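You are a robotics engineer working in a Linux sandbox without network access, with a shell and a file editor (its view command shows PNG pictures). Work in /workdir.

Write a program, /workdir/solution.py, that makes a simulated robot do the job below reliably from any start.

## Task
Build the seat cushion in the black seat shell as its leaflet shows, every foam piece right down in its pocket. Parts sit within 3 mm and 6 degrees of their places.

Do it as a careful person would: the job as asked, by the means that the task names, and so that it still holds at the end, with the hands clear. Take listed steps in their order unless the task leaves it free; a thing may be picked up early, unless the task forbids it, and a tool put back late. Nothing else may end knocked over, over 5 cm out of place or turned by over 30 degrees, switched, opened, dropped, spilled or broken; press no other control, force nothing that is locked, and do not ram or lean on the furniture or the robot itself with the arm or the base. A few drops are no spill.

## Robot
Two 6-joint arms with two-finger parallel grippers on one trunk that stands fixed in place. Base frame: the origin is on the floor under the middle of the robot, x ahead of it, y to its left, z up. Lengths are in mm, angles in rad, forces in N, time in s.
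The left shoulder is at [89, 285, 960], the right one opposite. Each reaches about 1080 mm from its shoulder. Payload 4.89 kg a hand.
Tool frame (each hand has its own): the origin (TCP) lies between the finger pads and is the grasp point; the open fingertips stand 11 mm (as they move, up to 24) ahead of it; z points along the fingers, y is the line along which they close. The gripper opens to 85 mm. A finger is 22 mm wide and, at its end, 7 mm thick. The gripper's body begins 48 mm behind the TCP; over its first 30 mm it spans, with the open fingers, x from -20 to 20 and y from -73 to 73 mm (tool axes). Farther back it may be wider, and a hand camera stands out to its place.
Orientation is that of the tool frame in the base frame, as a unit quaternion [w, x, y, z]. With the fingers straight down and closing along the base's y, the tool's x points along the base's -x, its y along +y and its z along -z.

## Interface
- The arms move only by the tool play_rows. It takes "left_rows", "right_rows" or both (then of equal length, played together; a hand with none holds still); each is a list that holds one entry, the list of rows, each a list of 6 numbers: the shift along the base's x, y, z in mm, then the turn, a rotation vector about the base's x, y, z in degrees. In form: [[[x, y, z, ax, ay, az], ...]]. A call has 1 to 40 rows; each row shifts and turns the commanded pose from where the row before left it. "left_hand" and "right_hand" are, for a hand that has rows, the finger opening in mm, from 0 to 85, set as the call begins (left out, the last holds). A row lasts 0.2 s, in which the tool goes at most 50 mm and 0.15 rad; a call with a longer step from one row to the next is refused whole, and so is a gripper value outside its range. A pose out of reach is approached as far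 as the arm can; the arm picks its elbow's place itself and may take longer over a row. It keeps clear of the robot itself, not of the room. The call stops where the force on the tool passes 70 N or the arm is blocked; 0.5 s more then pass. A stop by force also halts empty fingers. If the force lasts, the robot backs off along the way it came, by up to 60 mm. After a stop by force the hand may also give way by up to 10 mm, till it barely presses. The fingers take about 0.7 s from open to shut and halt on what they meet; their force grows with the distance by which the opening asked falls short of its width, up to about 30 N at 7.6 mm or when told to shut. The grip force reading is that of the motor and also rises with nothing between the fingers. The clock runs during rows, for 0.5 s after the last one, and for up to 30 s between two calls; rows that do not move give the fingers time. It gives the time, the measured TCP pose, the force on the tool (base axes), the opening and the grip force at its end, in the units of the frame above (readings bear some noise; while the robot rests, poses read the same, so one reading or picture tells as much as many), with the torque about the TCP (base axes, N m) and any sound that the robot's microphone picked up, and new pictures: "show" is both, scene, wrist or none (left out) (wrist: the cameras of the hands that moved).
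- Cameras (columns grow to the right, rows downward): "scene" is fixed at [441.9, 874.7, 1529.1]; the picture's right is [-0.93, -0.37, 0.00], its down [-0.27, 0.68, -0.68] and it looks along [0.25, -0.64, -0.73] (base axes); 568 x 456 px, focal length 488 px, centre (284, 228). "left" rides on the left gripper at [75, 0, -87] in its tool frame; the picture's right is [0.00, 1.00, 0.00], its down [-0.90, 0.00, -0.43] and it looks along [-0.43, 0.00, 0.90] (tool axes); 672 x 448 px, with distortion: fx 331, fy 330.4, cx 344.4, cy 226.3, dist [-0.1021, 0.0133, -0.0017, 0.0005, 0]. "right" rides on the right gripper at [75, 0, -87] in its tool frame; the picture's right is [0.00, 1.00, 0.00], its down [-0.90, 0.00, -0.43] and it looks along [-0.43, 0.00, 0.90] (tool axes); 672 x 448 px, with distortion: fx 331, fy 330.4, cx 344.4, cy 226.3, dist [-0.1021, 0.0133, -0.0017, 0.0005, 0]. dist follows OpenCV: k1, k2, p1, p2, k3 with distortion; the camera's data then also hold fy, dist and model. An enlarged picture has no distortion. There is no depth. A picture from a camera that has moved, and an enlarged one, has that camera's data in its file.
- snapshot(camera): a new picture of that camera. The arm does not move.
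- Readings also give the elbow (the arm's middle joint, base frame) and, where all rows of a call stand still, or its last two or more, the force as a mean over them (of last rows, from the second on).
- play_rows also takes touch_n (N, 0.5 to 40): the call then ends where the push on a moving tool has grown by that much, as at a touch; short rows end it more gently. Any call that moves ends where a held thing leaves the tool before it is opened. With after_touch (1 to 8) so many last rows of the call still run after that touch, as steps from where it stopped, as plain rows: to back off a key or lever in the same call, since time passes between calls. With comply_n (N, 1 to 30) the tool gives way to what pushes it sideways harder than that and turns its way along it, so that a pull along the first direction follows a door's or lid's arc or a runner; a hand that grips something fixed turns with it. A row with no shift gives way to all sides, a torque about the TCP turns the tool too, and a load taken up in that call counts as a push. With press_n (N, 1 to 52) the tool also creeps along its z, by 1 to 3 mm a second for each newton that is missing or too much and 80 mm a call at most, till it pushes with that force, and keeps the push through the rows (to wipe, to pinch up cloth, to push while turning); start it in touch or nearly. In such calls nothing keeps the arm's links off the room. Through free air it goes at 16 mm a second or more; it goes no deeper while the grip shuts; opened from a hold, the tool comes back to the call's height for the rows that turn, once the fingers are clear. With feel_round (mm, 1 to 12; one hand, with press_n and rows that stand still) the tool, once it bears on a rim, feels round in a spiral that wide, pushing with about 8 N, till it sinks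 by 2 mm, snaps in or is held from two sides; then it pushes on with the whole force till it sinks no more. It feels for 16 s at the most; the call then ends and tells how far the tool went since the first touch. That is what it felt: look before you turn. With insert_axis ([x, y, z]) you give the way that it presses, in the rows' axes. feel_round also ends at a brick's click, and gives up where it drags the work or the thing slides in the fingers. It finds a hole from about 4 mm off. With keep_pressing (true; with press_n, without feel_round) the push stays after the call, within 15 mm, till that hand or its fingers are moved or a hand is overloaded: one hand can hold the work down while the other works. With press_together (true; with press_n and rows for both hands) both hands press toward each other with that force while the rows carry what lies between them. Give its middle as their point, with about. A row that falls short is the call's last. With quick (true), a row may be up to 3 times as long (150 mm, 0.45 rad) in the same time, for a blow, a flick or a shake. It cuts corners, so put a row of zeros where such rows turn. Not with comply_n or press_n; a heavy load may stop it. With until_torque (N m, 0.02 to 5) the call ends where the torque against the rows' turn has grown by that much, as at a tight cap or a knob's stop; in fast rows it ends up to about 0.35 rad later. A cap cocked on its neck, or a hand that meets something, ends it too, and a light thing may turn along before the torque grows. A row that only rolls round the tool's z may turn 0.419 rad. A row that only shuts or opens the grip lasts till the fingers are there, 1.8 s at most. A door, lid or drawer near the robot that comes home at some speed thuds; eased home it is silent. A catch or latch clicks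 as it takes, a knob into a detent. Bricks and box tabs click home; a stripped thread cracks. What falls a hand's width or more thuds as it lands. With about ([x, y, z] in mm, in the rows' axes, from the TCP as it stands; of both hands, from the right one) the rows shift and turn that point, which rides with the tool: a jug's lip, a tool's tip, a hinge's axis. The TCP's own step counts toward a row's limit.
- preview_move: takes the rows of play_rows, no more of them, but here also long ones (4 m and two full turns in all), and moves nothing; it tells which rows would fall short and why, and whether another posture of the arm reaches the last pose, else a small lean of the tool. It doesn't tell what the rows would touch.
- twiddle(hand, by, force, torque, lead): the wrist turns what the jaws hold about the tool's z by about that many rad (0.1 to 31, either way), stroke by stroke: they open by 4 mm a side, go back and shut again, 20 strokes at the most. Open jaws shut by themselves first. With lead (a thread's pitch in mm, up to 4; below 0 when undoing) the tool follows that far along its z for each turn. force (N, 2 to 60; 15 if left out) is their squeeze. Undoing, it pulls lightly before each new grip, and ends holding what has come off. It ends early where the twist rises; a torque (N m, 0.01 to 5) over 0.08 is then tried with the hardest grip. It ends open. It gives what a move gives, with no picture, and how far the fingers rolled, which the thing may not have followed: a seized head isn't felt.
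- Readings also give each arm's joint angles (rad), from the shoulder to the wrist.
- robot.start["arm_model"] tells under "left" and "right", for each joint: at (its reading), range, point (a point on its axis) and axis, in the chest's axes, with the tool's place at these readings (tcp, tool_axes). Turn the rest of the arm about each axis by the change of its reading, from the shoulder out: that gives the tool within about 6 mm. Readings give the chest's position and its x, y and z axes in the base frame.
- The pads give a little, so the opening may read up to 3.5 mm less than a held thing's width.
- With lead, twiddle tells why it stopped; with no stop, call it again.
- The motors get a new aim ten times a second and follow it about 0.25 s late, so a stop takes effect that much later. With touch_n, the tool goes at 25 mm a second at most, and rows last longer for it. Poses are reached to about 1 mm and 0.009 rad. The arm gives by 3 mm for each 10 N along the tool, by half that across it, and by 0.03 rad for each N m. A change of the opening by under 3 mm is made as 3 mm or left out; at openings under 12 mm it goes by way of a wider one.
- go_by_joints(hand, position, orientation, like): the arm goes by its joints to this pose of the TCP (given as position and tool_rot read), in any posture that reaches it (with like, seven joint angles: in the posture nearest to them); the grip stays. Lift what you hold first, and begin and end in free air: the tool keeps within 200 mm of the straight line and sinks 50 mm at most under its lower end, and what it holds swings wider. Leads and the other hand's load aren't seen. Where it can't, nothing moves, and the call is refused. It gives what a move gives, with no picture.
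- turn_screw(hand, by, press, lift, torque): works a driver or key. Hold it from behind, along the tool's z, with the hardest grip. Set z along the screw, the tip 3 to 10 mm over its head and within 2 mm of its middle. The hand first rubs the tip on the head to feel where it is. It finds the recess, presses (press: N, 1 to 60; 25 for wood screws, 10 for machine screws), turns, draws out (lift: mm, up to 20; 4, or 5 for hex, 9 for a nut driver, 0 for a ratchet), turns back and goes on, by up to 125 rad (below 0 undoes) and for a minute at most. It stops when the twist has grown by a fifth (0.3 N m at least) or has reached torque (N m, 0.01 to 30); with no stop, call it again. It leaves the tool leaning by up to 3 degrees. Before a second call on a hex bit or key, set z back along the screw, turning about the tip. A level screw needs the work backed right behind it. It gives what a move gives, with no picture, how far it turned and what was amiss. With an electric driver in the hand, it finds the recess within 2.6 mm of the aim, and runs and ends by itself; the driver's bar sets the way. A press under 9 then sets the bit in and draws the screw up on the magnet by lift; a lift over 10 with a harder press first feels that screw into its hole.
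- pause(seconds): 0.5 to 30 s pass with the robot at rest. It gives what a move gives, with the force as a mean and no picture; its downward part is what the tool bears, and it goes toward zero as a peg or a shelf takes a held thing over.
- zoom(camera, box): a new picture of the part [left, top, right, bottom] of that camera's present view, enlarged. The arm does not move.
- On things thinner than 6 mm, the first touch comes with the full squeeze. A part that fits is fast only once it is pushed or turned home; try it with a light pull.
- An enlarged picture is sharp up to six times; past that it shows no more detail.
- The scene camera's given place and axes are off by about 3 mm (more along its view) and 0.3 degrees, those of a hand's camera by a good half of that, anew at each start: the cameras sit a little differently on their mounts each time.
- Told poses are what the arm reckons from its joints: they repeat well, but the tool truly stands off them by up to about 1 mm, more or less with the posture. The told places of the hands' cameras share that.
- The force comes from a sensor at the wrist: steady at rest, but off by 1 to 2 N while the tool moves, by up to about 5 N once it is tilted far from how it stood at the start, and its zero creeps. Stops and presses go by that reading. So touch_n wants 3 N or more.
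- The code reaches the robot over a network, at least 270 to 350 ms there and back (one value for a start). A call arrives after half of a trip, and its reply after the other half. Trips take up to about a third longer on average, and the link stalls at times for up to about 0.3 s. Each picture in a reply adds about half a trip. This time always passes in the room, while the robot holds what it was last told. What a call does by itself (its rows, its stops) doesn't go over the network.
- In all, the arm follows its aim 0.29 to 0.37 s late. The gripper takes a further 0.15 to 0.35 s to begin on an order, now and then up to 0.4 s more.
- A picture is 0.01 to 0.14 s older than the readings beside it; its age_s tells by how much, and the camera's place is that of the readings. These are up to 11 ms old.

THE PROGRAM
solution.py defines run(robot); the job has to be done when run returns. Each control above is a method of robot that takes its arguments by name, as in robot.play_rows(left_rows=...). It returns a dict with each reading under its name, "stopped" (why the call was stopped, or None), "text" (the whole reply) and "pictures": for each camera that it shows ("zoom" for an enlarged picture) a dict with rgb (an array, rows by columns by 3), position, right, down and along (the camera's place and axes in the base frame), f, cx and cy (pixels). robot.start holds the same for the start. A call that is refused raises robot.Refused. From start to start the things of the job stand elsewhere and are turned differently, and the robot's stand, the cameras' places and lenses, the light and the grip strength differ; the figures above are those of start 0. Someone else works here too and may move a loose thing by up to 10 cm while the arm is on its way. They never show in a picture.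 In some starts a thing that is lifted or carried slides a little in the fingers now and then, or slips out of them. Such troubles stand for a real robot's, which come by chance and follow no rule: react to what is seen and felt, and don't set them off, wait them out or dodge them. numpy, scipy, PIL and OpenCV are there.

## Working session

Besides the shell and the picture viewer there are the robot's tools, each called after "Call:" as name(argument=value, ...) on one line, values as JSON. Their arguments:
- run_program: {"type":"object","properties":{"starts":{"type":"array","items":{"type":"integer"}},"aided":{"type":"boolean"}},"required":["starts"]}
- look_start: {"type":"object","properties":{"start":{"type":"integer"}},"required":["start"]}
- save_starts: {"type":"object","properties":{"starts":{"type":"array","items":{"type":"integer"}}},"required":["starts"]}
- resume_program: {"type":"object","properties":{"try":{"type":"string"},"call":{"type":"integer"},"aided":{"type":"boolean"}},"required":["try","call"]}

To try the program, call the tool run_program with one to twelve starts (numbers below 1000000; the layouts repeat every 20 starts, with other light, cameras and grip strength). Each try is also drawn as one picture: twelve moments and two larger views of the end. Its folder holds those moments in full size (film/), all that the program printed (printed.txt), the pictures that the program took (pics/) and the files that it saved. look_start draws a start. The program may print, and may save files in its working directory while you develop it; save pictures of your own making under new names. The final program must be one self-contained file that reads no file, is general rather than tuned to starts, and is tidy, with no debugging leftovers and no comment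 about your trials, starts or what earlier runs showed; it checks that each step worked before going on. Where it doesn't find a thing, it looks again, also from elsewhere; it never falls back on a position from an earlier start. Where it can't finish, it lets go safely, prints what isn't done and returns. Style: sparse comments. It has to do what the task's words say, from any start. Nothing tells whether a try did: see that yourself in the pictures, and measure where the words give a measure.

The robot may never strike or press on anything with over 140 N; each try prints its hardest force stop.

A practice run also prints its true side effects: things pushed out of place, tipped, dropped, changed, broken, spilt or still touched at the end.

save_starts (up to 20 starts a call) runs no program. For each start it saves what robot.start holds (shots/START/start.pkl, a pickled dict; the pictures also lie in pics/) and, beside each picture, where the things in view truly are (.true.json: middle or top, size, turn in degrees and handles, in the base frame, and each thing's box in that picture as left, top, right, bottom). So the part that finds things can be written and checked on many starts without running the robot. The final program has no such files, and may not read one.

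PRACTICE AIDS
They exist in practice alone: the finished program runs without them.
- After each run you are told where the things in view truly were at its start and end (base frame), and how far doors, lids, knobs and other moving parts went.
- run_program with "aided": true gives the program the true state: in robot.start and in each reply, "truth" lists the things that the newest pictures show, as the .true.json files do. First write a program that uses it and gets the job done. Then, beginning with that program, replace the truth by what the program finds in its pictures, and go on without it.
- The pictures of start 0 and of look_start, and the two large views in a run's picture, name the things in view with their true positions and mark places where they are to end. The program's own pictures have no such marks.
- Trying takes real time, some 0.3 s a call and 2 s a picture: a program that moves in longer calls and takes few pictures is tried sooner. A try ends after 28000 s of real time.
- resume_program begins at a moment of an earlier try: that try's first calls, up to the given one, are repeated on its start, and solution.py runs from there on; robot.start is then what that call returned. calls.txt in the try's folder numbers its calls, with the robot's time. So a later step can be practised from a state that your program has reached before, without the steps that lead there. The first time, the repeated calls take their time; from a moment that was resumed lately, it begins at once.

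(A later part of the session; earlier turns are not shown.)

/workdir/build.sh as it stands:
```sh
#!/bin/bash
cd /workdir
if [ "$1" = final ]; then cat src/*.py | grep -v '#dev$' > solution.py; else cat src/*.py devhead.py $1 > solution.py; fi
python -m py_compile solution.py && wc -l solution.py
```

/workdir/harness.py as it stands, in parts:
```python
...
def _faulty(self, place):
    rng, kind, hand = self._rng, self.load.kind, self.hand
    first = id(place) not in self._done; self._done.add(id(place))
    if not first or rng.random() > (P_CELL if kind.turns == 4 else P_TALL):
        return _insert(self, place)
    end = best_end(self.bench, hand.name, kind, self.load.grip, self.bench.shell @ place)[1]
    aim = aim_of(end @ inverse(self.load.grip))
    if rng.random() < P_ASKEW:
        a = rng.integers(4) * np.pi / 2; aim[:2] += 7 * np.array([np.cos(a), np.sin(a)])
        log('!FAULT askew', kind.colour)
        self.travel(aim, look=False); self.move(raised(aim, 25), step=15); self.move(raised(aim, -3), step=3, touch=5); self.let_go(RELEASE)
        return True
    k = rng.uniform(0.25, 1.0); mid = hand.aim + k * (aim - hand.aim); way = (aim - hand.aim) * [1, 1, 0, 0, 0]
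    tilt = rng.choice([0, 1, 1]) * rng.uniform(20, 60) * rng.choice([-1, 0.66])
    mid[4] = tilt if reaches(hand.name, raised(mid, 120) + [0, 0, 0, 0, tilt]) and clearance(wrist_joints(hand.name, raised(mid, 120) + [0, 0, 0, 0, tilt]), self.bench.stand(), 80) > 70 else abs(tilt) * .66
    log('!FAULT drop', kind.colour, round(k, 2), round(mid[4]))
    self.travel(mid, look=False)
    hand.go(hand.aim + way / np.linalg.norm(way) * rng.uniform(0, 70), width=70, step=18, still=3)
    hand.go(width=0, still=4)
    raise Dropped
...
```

View /workdir/view/g.png

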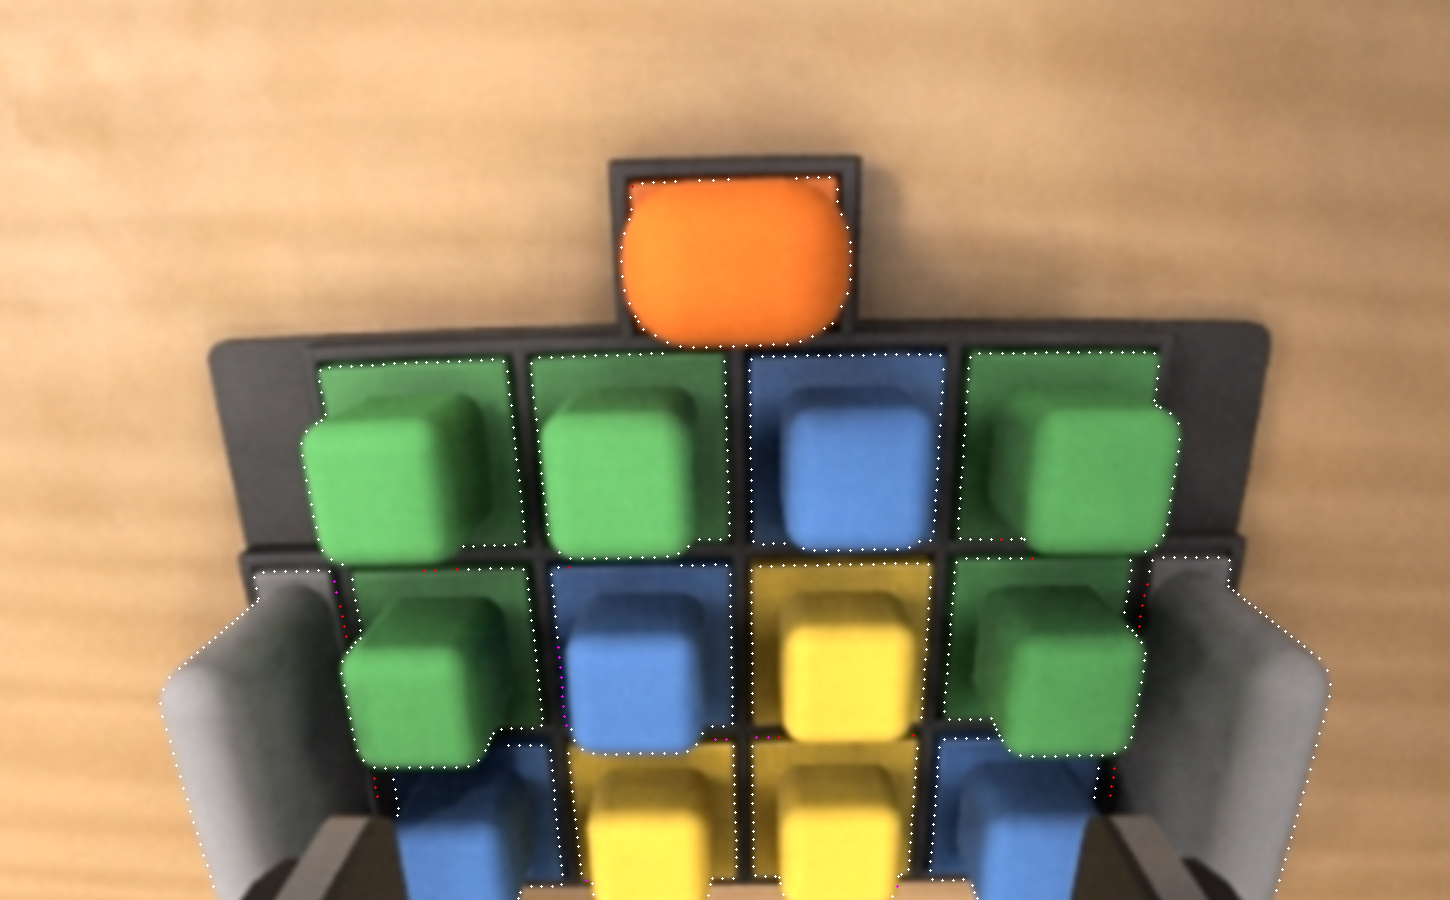

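```bash
cd /workdir && echo 'P_CELL, P_TALL, P_ASKEW, SUBSET = 0.0, 1.0, 0.6, (0, 3, 4, 7, 12, 13, 14)' > h3.py && sed -i 's/k = rng.uniform(0.25, 1.0)/k = rng.uniform(0.25 if kind.turns == 4 else 0.75, 1.0)/; s/tilt = rng.choice(\[0, 1, 1\])/tilt = rng.choice([0, 1, 1] if kind.turns == 4 else [0])/; s/rng.uniform(0, 70), width=70/rng.uniform(0, 30), width=70/' harness.py && ./build.sh "harness.py h3.py"
```

```text
1820 solution.py
```

Call:
run_program(starts=[223,227,232,233,235,236,238,239], aided=true)

```text
start 223: the program ran to its end; ended at 1002 s after 280 calls; force stops 0; side effects: none; picture: runs/017_start223/film.png
truly, at the start (base frame, mm): black seat shell middle [729.0, 160.0, 748.0], turned -90.0 degrees; green foam cell middle [598.0, 444.0, 768.0], turned 14.0 degrees; blue foam cell middle [917.0, 285.0, 765.0], turned -33.0 degrees; green foam cell middle [933.0, 136.0, 768.0], turned -160.0 degrees; green foam cell middle [886.0, 393.0, 768.0], turned -8.0 degrees; green foam cell middle [584.0, -33.0, 768.0], turned -178.0 degrees; yellow foam cell middle [777.0, 410.0, 762.0], turned 129.0 degrees; blue foam cell middle [685.0, 400.0, 765.0], turned 143.0 degrees; green foam cell middle [1004.0, -111.0, 768.0], turned 2.0 degrees; blue foam cell middle [934.0, 508.0, 765.0], turned -118.0 degrees; yellow foam cell middle [681.0, -60.0, 762.0], turned 81.0 degrees; yellow foam cell middle [679.0, 503.0, 762.0], turned -106.0 degrees; blue foam cell middle [850.0, 545.0, 765.0], turned 79.0 degrees; grey hip guide middle [636.0, -206.0, 781.0], turned -75.0 degrees; grey hip guide middle [821.0, -59.0, 781.0], turned 58.0 degrees; orange knee pommel middle [804.0, -207.0, 782.0], turned 111.0 degrees
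truly, at the end (base frame, mm): black seat shell middle [757.0, 193.0, 748.0], turned -92.0 degrees; green foam cell middle [775.0, 106.0, 774.0], turned -2.0 degrees; blue foam cell middle [834.0, 104.0, 771.0], turned -2.0 degrees; green foam cell middle [933.0, 136.0, 768.0], turned -160.0 degrees; green foam cell middle [781.0, 280.0, 774.0], turned -2.0 degrees; green foam cell middle [584.0, -33.0, 768.0], turned -178.0 degrees; yellow foam cell middle [777.0, 410.0, 762.0], turned 129.0 degrees; blue foam cell middle [839.0, 278.0, 771.0], turned 178.0 degrees; green foam cell middle [1004.0, -111.0, 768.0], turned 2.0 degrees; blue foam cell middle [934.0, 508.0, 765.0], turned -118.0 degrees; yellow foam cell middle [681.0, -60.0, 762.0], turned 81.0 degrees; yellow foam cell middle [679.0, 503.0, 762.0], turned -106.0 degrees; blue foam cell middle [850.0, 545.0, 765.0], turned 79.0 degrees; grey hip guide middle [811.0, 323.0, 787.0], turned -92.0 degrees; grey hip guide middle [811.0, 23.0, 762.0], turned 88.0 degrees; orange knee pommel middle [804.0, -207.0, 782.0], turned 111.0 degrees
Not done: a hip guide couldn't be put in its pocket. Not in their pockets: yellow cell, yellow cell, yellow cell, blue cell, green cell, blue cell, green cell, green cell, hip guide, knee pommel.

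start 227: the program ran to its end; ended at 1269 s after 397 calls; force stops 0; side effects: none; picture: runs/017_start227/film.png
truly, at the start (base frame, mm): black seat shell middle [711.0, 183.0, 748.0], turned -173.0 degrees; green foam cell middle [602.0, 419.0, 768.0], turned -140.0 degrees; blue foam cell middle [749.0, 545.0, 765.0], turned -86.0 degrees; green foam cell middle [616.0, -18.0, 768.0], turned -103.0 degrees; green foam cell middle [845.0, 369.0, 768.0], turned -170.0 degrees; green foam cell middle [523.0, -16.0, 768.0], turned 131.0 degrees; yellow foam cell middle [719.0, 465.0, 762.0], turned 141.0 degrees; blue foam cell middle [527.0, 557.0, 765.0], turned 38.0 degrees; green foam cell middle [712.0, -36.0, 768.0], turned -61.0 degrees; blue foam cell middle [627.0, 522.0, 765.0], turned 18.0 degrees; yellow foam cell middle [749.0, -164.0, 762.0], turned -25.0 degrees; yellow foam cell middle [884.0, 553.0, 762.0], turned 125.0 degrees; blue foam cell middle [884.0, 469.0, 765.0], turned -106.0 degrees; grey hip guide middle [563.0, -90.0, 781.0], turned -90.0 degrees; grey hip guide middle [571.0, -160.0, 781.0], turned 74.0 degrees; orange knee pommel middle [838.0, -59.0, 782.0], turned -112.0 degrees
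truly, at the end (base frame, mm): black seat shell middle [711.0, 183.0, 748.0], turned -173.0 degrees; green foam cell middle [602.0, 419.0, 768.0], turned -140.0 degrees; blue foam cell middle [749.0, 545.0, 765.0], turned -86.0 degrees; green foam cell middle [616.0, -18.0, 768.0], turned -103.0 degrees; green foam cell middle [628.0, 152.0, 774.0], turned -173.0 degrees; green foam cell middle [523.0, -16.0, 768.0], turned 131.0 degrees; yellow foam cell middle [719.0, 465.0, 762.0], turned 141.0 degrees; blue foam cell middle [807.0, 115.0, 771.0], turned 7.0 degrees; green foam cell middle [800.0, 172.0, 774.0], turned -83.0 degrees; blue foam cell middle [627.0, 522.0, 765.0], turned 18.0 degrees; yellow foam cell middle [749.0, -164.0, 762.0], turned -25.0 degrees; yellow foam cell middle [884.0, 553.0, 762.0], turned 125.0 degrees; blue foam cell middle [635.0, 94.0, 771.0], turned -83.0 degrees; grey hip guide middle [847.0, 150.0, 787.0], turned 8.0 degrees; grey hip guide middle [586.0, 117.0, 787.0], turned 7.0 degrees; orange knee pommel middle [701.0, 269.0, 788.0], turned 7.0 degrees

start 232: the program ran to its end; ended at 472 s after 166 calls; force stops 0; side effects: none; picture: runs/017_start232/film.png
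truly, at the start (base frame, mm): black seat shell middle [589.0, 223.0, 748.0], turned -89.0 degrees; green foam cell middle [506.0, 461.0, 768.0], turned 113.0 degrees; blue foam cell middle [715.0, 604.0, 765.0], turned 109.0 degrees; green foam cell middle [752.0, 2.0, 768.0], turned 25.0 degrees; green foam cell middle [755.0, 406.0, 768.0], turned -148.0 degrees; green foam cell middle [683.0, -95.0, 768.0], turned -94.0 degrees; yellow foam cell middle [592.0, 419.0, 762.0], turned -92.0 degrees; blue foam cell middle [595.0, 511.0, 765.0], turned 43.0 degrees; green foam cell middle [789.0, 212.0, 768.0], turned 175.0 degrees; blue foam cell middle [505.0, 567.0, 765.0], turned -78.0 degrees; yellow foam cell middle [773.0, 92.0, 762.0], turned 9.0 degrees; yellow foam cell middle [664.0, 423.0, 762.0], turned -86.0 degrees; blue foam cell middle [815.0, 505.0, 765.0], turned 132.0 degrees; grey hip guide middle [613.0, 6.0, 781.0], turned -110.0 degrees; grey hip guide middle [521.0, -136.0, 781.0], turned 99.0 degrees; orange knee pommel middle [775.0, -112.0, 782.0], turned -162.0 degrees
truly, at the end (base frame, mm): black seat shell middle [589.0, 223.0, 748.0], turned -89.0 degrees; green foam cell middle [612.0, 136.0, 774.0], turned 91.0 degrees; blue foam cell middle [715.0, 604.0, 765.0], turned 109.0 degrees; green foam cell middle [752.0, 2.0, 768.0], turned 25.0 degrees; green foam cell middle [755.0, 406.0, 768.0], turned -148.0 degrees; green foam cell middle [683.0, -95.0, 768.0], turned -94.0 degrees; yellow foam cell middle [592.0, 419.0, 762.0], turned -92.0 degrees; blue foam cell middle [670.0, 138.0, 771.0], turned 1.0 degrees; green foam cell middle [608.0, 311.0, 774.0], turned -179.0 degrees; blue foam cell middle [666.0, 312.0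, 771.0], turned -89.0 degrees; yellow foam cell middle [773.0, 92.0, 762.0], turned 9.0 degrees; yellow foam cell middle [664.0, 423.0, 762.0], turned -86.0 degrees; blue foam cell middle [815.0, 505.0, 765.0], turned 132.0 degrees; grey hip guide middle [636.0, 356.0, 787.0], turned -89.0 degrees; grey hip guide middle [641.0, 93.0, 787.0], turned 91.0 degrees; orange knee pommel middle [501.0, 221.0, 788.0], turned 91.0 degrees

start 233: the program ran to its end; ended at 753 s after 237 calls; force stops 0; side effects: none; picture: runs/017_start233/film.png
truly, at the start (base frame, mm): black seat shell middle [535.0, 208.0, 748.0], turned 167.0 degrees; green foam cell middle [410.0, 449.0, 768.0], turned -128.0 degrees; blue foam cell middle [694.0, 556.0, 765.0], turned -143.0 degrees; green foam cell middle [408.0, -160.0, 768.0], turned -77.0 degrees; green foam cell middle [511.0, 553.0, 768.0], turned -131.0 degrees; green foam cell middle [526.0, -9.0, 768.0], turned -73.0 degrees; yellow foam cell middle [506.0, 452.0, 762.0], turned -96.0 degrees; blue foam cell middle [640.0, 417.0, 765.0], turned -20.0 degrees; green foam cell middle [802.0, -66.0, 768.0], turned -108.0 degrees; blue foam cell middle [398.0, 556.0, 765.0], turned 131.0 degrees; yellow foam cell middle [502.0, -154.0, 762.0], turned 132.0 degrees; yellow foam cell middle [606.0, 497.0, 762.0], turned -88.0 degrees; blue foam cell middle [599.0, 596.0, 765.0], turned -21.0 degrees; grey hip guide middle [425.0, -72.0, 781.0], turned -88.0 degrees; grey hip guide middle [609.0, -162.0, 781.0], turned -91.0 degrees; orange knee pommel middle [676.0, -90.0, 782.0], turned -80.0 degrees
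truly, at the end (base frame, mm): black seat shell middle [589.0, 170.0, 748.0], turned 171.0 degrees; blue foam cell middle [694.0, 556.0, 765.0], turned -143.0 degrees; green foam cell middle [500.0, 163.0, 774.0], turned -99.0 degrees; green foam cell middle [511.0, 553.0, 768.0], turned -131.0 degrees; green foam cell middle [672.0, 137.0, 774.0], turned -98.0 degrees; yellow foam cell middle [506.0, 452.0, 762.0], turned -96.0 degrees; blue foam cell middle [663.0, 79.0, 771.0], turned -9.0 degrees; green foam cell middle [802.0, -66.0, 768.0], turned -108.0 degrees; blue foam cell middle [398.0, 556.0, 765.0], turned 131.0 degrees; yellow foam cell middle [502.0, -154.0, 762.0], turned 132.0 degrees; yellow foam cell middle [606.0, 497.0, 762.0], turned -88.0 degrees; blue foam cell middle [490.0, 106.0, 771.0], turned -9.0 degrees; grey hip guide middle [711.0, 101.0, 787.0], turned 172.0 degrees; grey hip guide middle [451.0, 141.0, 787.0], turned -9.0 degrees; orange knee pommel middle [602.0, 257.0, 788.0], turned -8.0 degrees; cushion leaflet middle [879.0, 213.0, 873.0], turned -96.0 degrees

start 235: the program ran to its end; ended at 775 s after 239 calls; force stops 0; side effects: none; picture: runs/017_start235/film.png
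truly, at the start (base frame, mm): black seat shell middle [629.0, 160.0, 748.0], turned -90.0 degrees; green foam cell middle [608.0, 423.0, 768.0], turned 110.0 degrees; blue foam cell middle [567.0, 543.0, 765.0], turned 115.0 degrees; green foam cell middle [463.0, -199.0, 768.0], turned 10.0 degrees; green foam cell middle [508.0, 378.0, 768.0], turned -22.0 degrees; green foam cell middle [591.0, -102.0, 768.0], turned -96.0 degrees; yellow foam cell middle [710.0, 525.0, 762.0], turned 150.0 degrees; blue foam cell middle [815.0, 288.0, 765.0], turned 172.0 degrees; green foam cell middle [685.0, -61.0, 768.0], turned -169.0 degrees; blue foam cell middle [488.0, 531.0, 765.0], turned -96.0 degrees; yellow foam cell middle [811.0, 2.0, 762.0], turned 17.0 degrees; yellow foam cell middle [472.0, 174.0, 762.0], turned -173.0 degrees; blue foam cell middle [730.0, 417.0, 765.0], turned -65.0 degrees; grey hip guide middle [804.0, -146.0, 781.0], turned -26.0 degrees; grey hip guide middle [623.0, -209.0, 781.0], turned 90.0 degrees; orange knee pommel middle [810.0, 109.0, 782.0], turned -90.0 degrees
truly, at the end (base frame, mm): black seat shell middle [629.0, 161.0, 748.0], turned -90.0 degrees; green foam cell middle [650.0, 73.0, 774.0], turned 90.0 degrees; blue foam cell middle [567.0, 543.0, 765.0], turned 115.0 degrees; green foam cell middle [463.0, -199.0, 768.0], turned 10.0 degrees; green foam cell middle [508.0, 378.0, 768.0], turned -22.0 degrees; green foam cell middle [591.0, -102.0, 768.0], turned -96.0 degrees; yellow foam cell middle [710.0, 525.0, 762.0], turned 150.0 degrees; blue foam cell middle [708.0, 248.0, 771.0], turned -180.0 degrees; green foam cell middle [649.0, 247.0, 774.0], turned -180.0 degrees; yellow foam cell middle [811.0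, 2.0, 762.0], turned 17.0 degrees; yellow foam cell middle [472.0, 174.0, 762.0], turned -173.0 degrees; blue foam cell middle [708.0, 74.0, 771.0], turned -90.0 degrees; grey hip guide middle [804.0, -146.0, 781.0], turned -26.0 degrees; grey hip guide middle [678.0, 292.0, 787.0], turned 90.0 degrees; orange knee pommel middle [810.0, 109.0, 782.0], turned -90.0 degrees; green valve carton middle [735.0, -310.0, 749.0], turned -95.0 degrees
Not done: a hip guide couldn't be put in its pocket. Not in their pockets: yellow cell, yellow cell, yellow cell, blue cell, green cell, blue cell, green cell, green cell, hip guide, knee pommel.

start 236: the program ran to its end; ended at 607 s after 200 calls; force stops 0; side effects: none; picture: runs/017_start236/film.png
truly, at the start (base frame, mm): black seat shell middle [438.0, 136.0, 748.0], turned -97.0 degrees; green foam cell middle [446.0, 372.0, 768.0], turned -85.0 degrees; blue foam cell middle [688.0, 472.0, 765.0], turned -162.0 degrees; green foam cell middle [395.0, -129.0, 768.0], turned -37.0 degrees; green foam cell middle [524.0, 387.0, 768.0], turned -169.0 degrees; green foam cell middle [366.0, -226.0, 768.0], turned 106.0 degrees; yellow foam cell middle [644.0, 173.0, 762.0], turned 117.0 degrees; blue foam cell middle [358.0, 491.0, 765.0], turned 132.0 degrees; green foam cell middle [622.0, 69.0, 768.0], turned 105.0 degrees; blue foam cell middle [461.0, 494.0, 765.0], turned -170.0 degrees; yellow foam cell middle [483.0, -230.0, 762.0], turned -136.0 degrees; yellow foam cell middle [649.0, 335.0, 762.0], turned 166.0 degrees; blue foam cell middle [566.0, 495.0, 765.0], turned 174.0 degrees; grey hip guide middle [548.0, -121.0, 781.0], turned 33.0 degrees; grey hip guide middle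 [631.0, -47.0, 781.0], turned -8.0 degrees; orange knee pommel middle [643.0, -269.0, 782.0], turned 0.0 degrees
truly, at the end (base frame, mm): black seat shell middle [438.0, 149.0, 748.0], turned -97.0 degrees; green foam cell middle [448.0, 60.0, 774.0], turned -97.0 degrees; blue foam cell middle [688.0, 472.0, 765.0], turned -162.0 degrees; green foam cell middle [470.0, 232.0, 774.0], turned -7.0 degrees; green foam cell middle [524.0, 387.0, 768.0], turned -169.0 degrees; green foam cell middle [366.0, -226.0, 768.0], turned 106.0 degrees; yellow foam cell middle [644.0, 173.0, 762.0], turned 117.0 degrees; blue foam cell middle [506.0, 53.0, 771.0], turned 83.0 degrees; green foam cell middle [622.0, 69.0, 768.0], turned 105.0 degrees; blue foam cell middle [527.0, 225.0, 771.0], turned 173.0 degrees; yellow foam cell middle [483.0, -230.0, 762.0], turned -136.0 degrees; yellow foam cell middle [649.0, 335.0, 762.0], turned 166.0 degrees; blue foam cell middle [566.0, 495.0, 765.0], turned 174.0 degrees; grey hip guide middle [504.0, 273.0, 787.0], turned 83.0 degrees; grey hip guide middle [472.0, 13.0, 787.0], turned -97.0 degrees; orange knee pommel middle [351.0, 160.0, 788.0], turned 83.0 degrees

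start 238: the program ran to its end; ended at 311 s after 110 calls; force stops 0; side effects: none; picture: runs/017_start238/film.png
truly, at the start (base frame, mm): black seat shell middle [579.0, 260.0, 748.0], turned -90.0 degrees; green foam cell middle [770.0, 586.0, 768.0], turned 167.0 degrees; blue foam cell middle [652.0, 654.0, 765.0], turned -176.0 degrees; green foam cell middle [751.0, 150.0, 768.0], turned -132.0 degrees; green foam cell middle [648.0, 572.0, 768.0], turned 117.0 degrees; green foam cell middle [625.0, -103.0, 768.0], turned -104.0 degrees; yellow foam cell middle [748.0, 348.0, 762.0], turned 16.0 degrees; blue foam cell middle [452.0, 488.0, 765.0], turned 25.0 degrees; green foam cell middle [751.0, 240.0, 768.0], turned -28.0 degrees; blue foam cell middle [526.0, 627.0, 765.0], turned 128.0 degrees; yellow foam cell middle [498.0, -77.0, 762.0], turned -93.0 degrees; yellow foam cell middle [685.0, 462.0, 762.0], turned -69.0 degrees; blue foam cell middle [543.0, 489.0, 765.0], turned -99.0 degrees; grey hip guide middle [509.0, 27.0, 781.0], turned 98.0 degrees; grey hip guide middle [628.0, 28.0, 781.0], turned 138.0 degrees; orange knee pommel middle [729.0, -82.0, 782.0], turned 142.0 degrees
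truly, at the end (base frame, mm): black seat shell middle [576.0, 250.0, 748.0], turned -92.0 degrees; green foam cell middle [770.0, 586.0, 768.0], turned 167.0 degrees; blue foam cell middle [652.0, 654.0, 765.0], turned -176.0 degrees; green foam cell middle [760.0, 69.0, 768.0], turned -136.0 degrees; green foam cell middle [593.0, 161.0, 774.0], turned 88.0 degrees; green foam cell middle [625.0, -103.0, 768.0], turned -104.0 degrees; yellow foam cell middle [748.0, 348.0, 762.0], turned 16.0 degrees; blue foam cell middle [658.0, 333.0, 771.0], turned -2.0 degrees; green foam cell middle [601.0, 335.0, 774.0], turned -2.0 degrees; blue foam cell middle [526.0, 627.0, 765.0], turned 128.0 degrees; yellow foam cell middle [498.0, -77.0, 762.0], turned -93.0 degrees; yellow foam cell middle [686.0, 463.0, 762.0], turned -69.0 degrees; blue foam cell middle [651.0, 159.0, 771.0], turned -92.0 degrees; grey hip guide middle [596.0, 421.0, 762.0], turned -93.0 degrees; grey hip guide middle [628.0, 28.0, 781.0], turned 138.0 degrees; orange knee pommel middle [729.0, -82.0, 782.0], turned 142.0 degrees
Not done: there is no room to set a part down. Not in their pockets: yellow cell, yellow cell, yellow cell, blue cell, green cell, blue cell, green cell, green cell, hip guide, hip guide, knee pommel.

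start 239: the program ran to its end; ended at 538 s after 168 calls; force stops 0; side effects: cushion guide on the floor; picture: runs/017_start239/film.png
truly, at the start (base frame, mm): black seat shell middle [536.0, 236.0, 748.0], turned -1.0 degrees; green foam cell middle [406.0, 459.0, 768.0], turned -92.0 degrees; blue foam cell middle [445.0, 641.0, 765.0], turned 110.0 degrees; green foam cell middle [587.0, 70.0, 768.0], turned -110.0 degrees; green foam cell middle [506.0, 399.0, 768.0], turned 173.0 degrees; green foam cell middle [556.0, -9.0, 768.0], turned -82.0 degrees; yellow foam cell middle [460.0, 550.0, 762.0], turned -41.0 degrees; blue foam cell middle [579.0, 559.0, 765.0], turned -92.0 degrees; green foam cell middle [713.0, -103.0, 768.0], turned 95.0 degrees; blue foam cell middle [658.0, 460.0, 765.0], turned 171.0 degrees; yellow foam cell middle [619.0, -99.0, 762.0], turned 108.0 degrees; yellow foam cell middle [618.0, 639.0, 762.0], turned 21.0 degrees; blue foam cell middle [735.0, 571.0, 765.0], turned 73.0 degrees; grey hip guide middle [377.0, -72.0, 781.0], turned -13.0 degrees; grey hip guide middle [725.0, -19.0, 781.0], turned -67.0 degrees; orange knee pommel middle [448.0, -75.0, 782.0], turned 77.0 degrees
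truly, at the end (base frame, mm): black seat shell middle [536.0, 236.0, 748.0], turned -1.0 degrees; green foam cell middle [624.0, 255.0, 774.0], turned -91.0 degrees; blue foam cell middle [445.0, 641.0, 765.0], turned 110.0 degrees; green foam cell middle [587.0, 70.0, 768.0], turned -110.0 degrees; green foam cell middle [450.0, 259.0, 774.0], turned 179.0 degrees; green foam cell middle [556.0, -9.0, 768.0], turned -82.0 degrees; yellow foam cell middle [460.0, 550.0, 762.0], turned -41.0 degrees; blue foam cell middle [451.0, 318.0, 771.0], turned -91.0 degrees; green foam cell middle [713.0, -103.0, 768.0], turned 95.0 degrees; blue foam cell middle [625.0, 313.0, 771.0], turned 178.0 degrees; yellow foam cell middle [619.0, -99.0, 762.0], turned 108.0 degrees; yellow foam cell middle [618.0, 639.0, 762.0], turned 21.0 degrees; blue foam cell middle [735.0, 571.0, 765.0], turned 73.0 degrees; grey hip guide middle [407.0, 290.0, 787.0], turned -1.0 degrees; orange knee pommel middle [448.0, -75.0, 782.0], turned 77.0 degrees; cushion leaflet middle [865.0, 268.0, 873.0], turned -86.0 degrees
Not done: no hip guide was found. Not in their pockets: yellow cell, yellow cell, yellow cell, blue cell, green cell, blue cell, green cell, green cell, hip guide, knee pommel.
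```

```bash
cd /workdir && ls && wc -l src/*.py && ls runs | tail -30 && cat build.sh
```

```text
__pycache__
build.sh
col.py
dev.py
devhead.py
ev.py
exp1.py
grid.py
h1.py
h2.py
h3.py
harness.py
leaf.py
lib.py
mont.py
picat.py
pics
runs
shape.py
shellba.py
shots
solution.py
src
src_009
src_011
start0
sub.py
summ.py
t1.py
t10.py
t11.py
t12.py
t13.py
t14.py
t15.py
t16.py
t17.py
t18.py
t19.py
t2.py
t3.py
t4.py
t5.py
t6.py
t7.py
t8.py
t9.py
tcov.py
tfind.py
tplan.py
tr.py
tresc.py
view
xlib.py
   80 src/a_base.py
  115 src/b_model.py
  289 src/c_view.py
  222 src/d_find.py
  163 src/e_arm.py
  144 src/f_bench.py
  233 src/g_plan.py
  520 src/h_job.py
 1766 total
011_start169
011_start171
011_start174
011_start175
011_start177
011_start178
012_start169
013_start162
014_start162
015_start162
016_start200
016_start201
016_start202
016_start203
016_start204
016_start205
016_start206
016_start207
016_start208
016_start209
016_start210
016_start211
017_start223
017_start227
017_start232
017_start233
017_start235
017_start236
017_start238
017_start239
#!/bin/bash
cd /workdir
if [ "$1" = final ]; then cat src/*.py | grep -v '#dev$' > solution.py; else cat src/*.py devhead.py $1 > solution.py; fi
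python -m py_compile solution.py && wc -l solution.py
```

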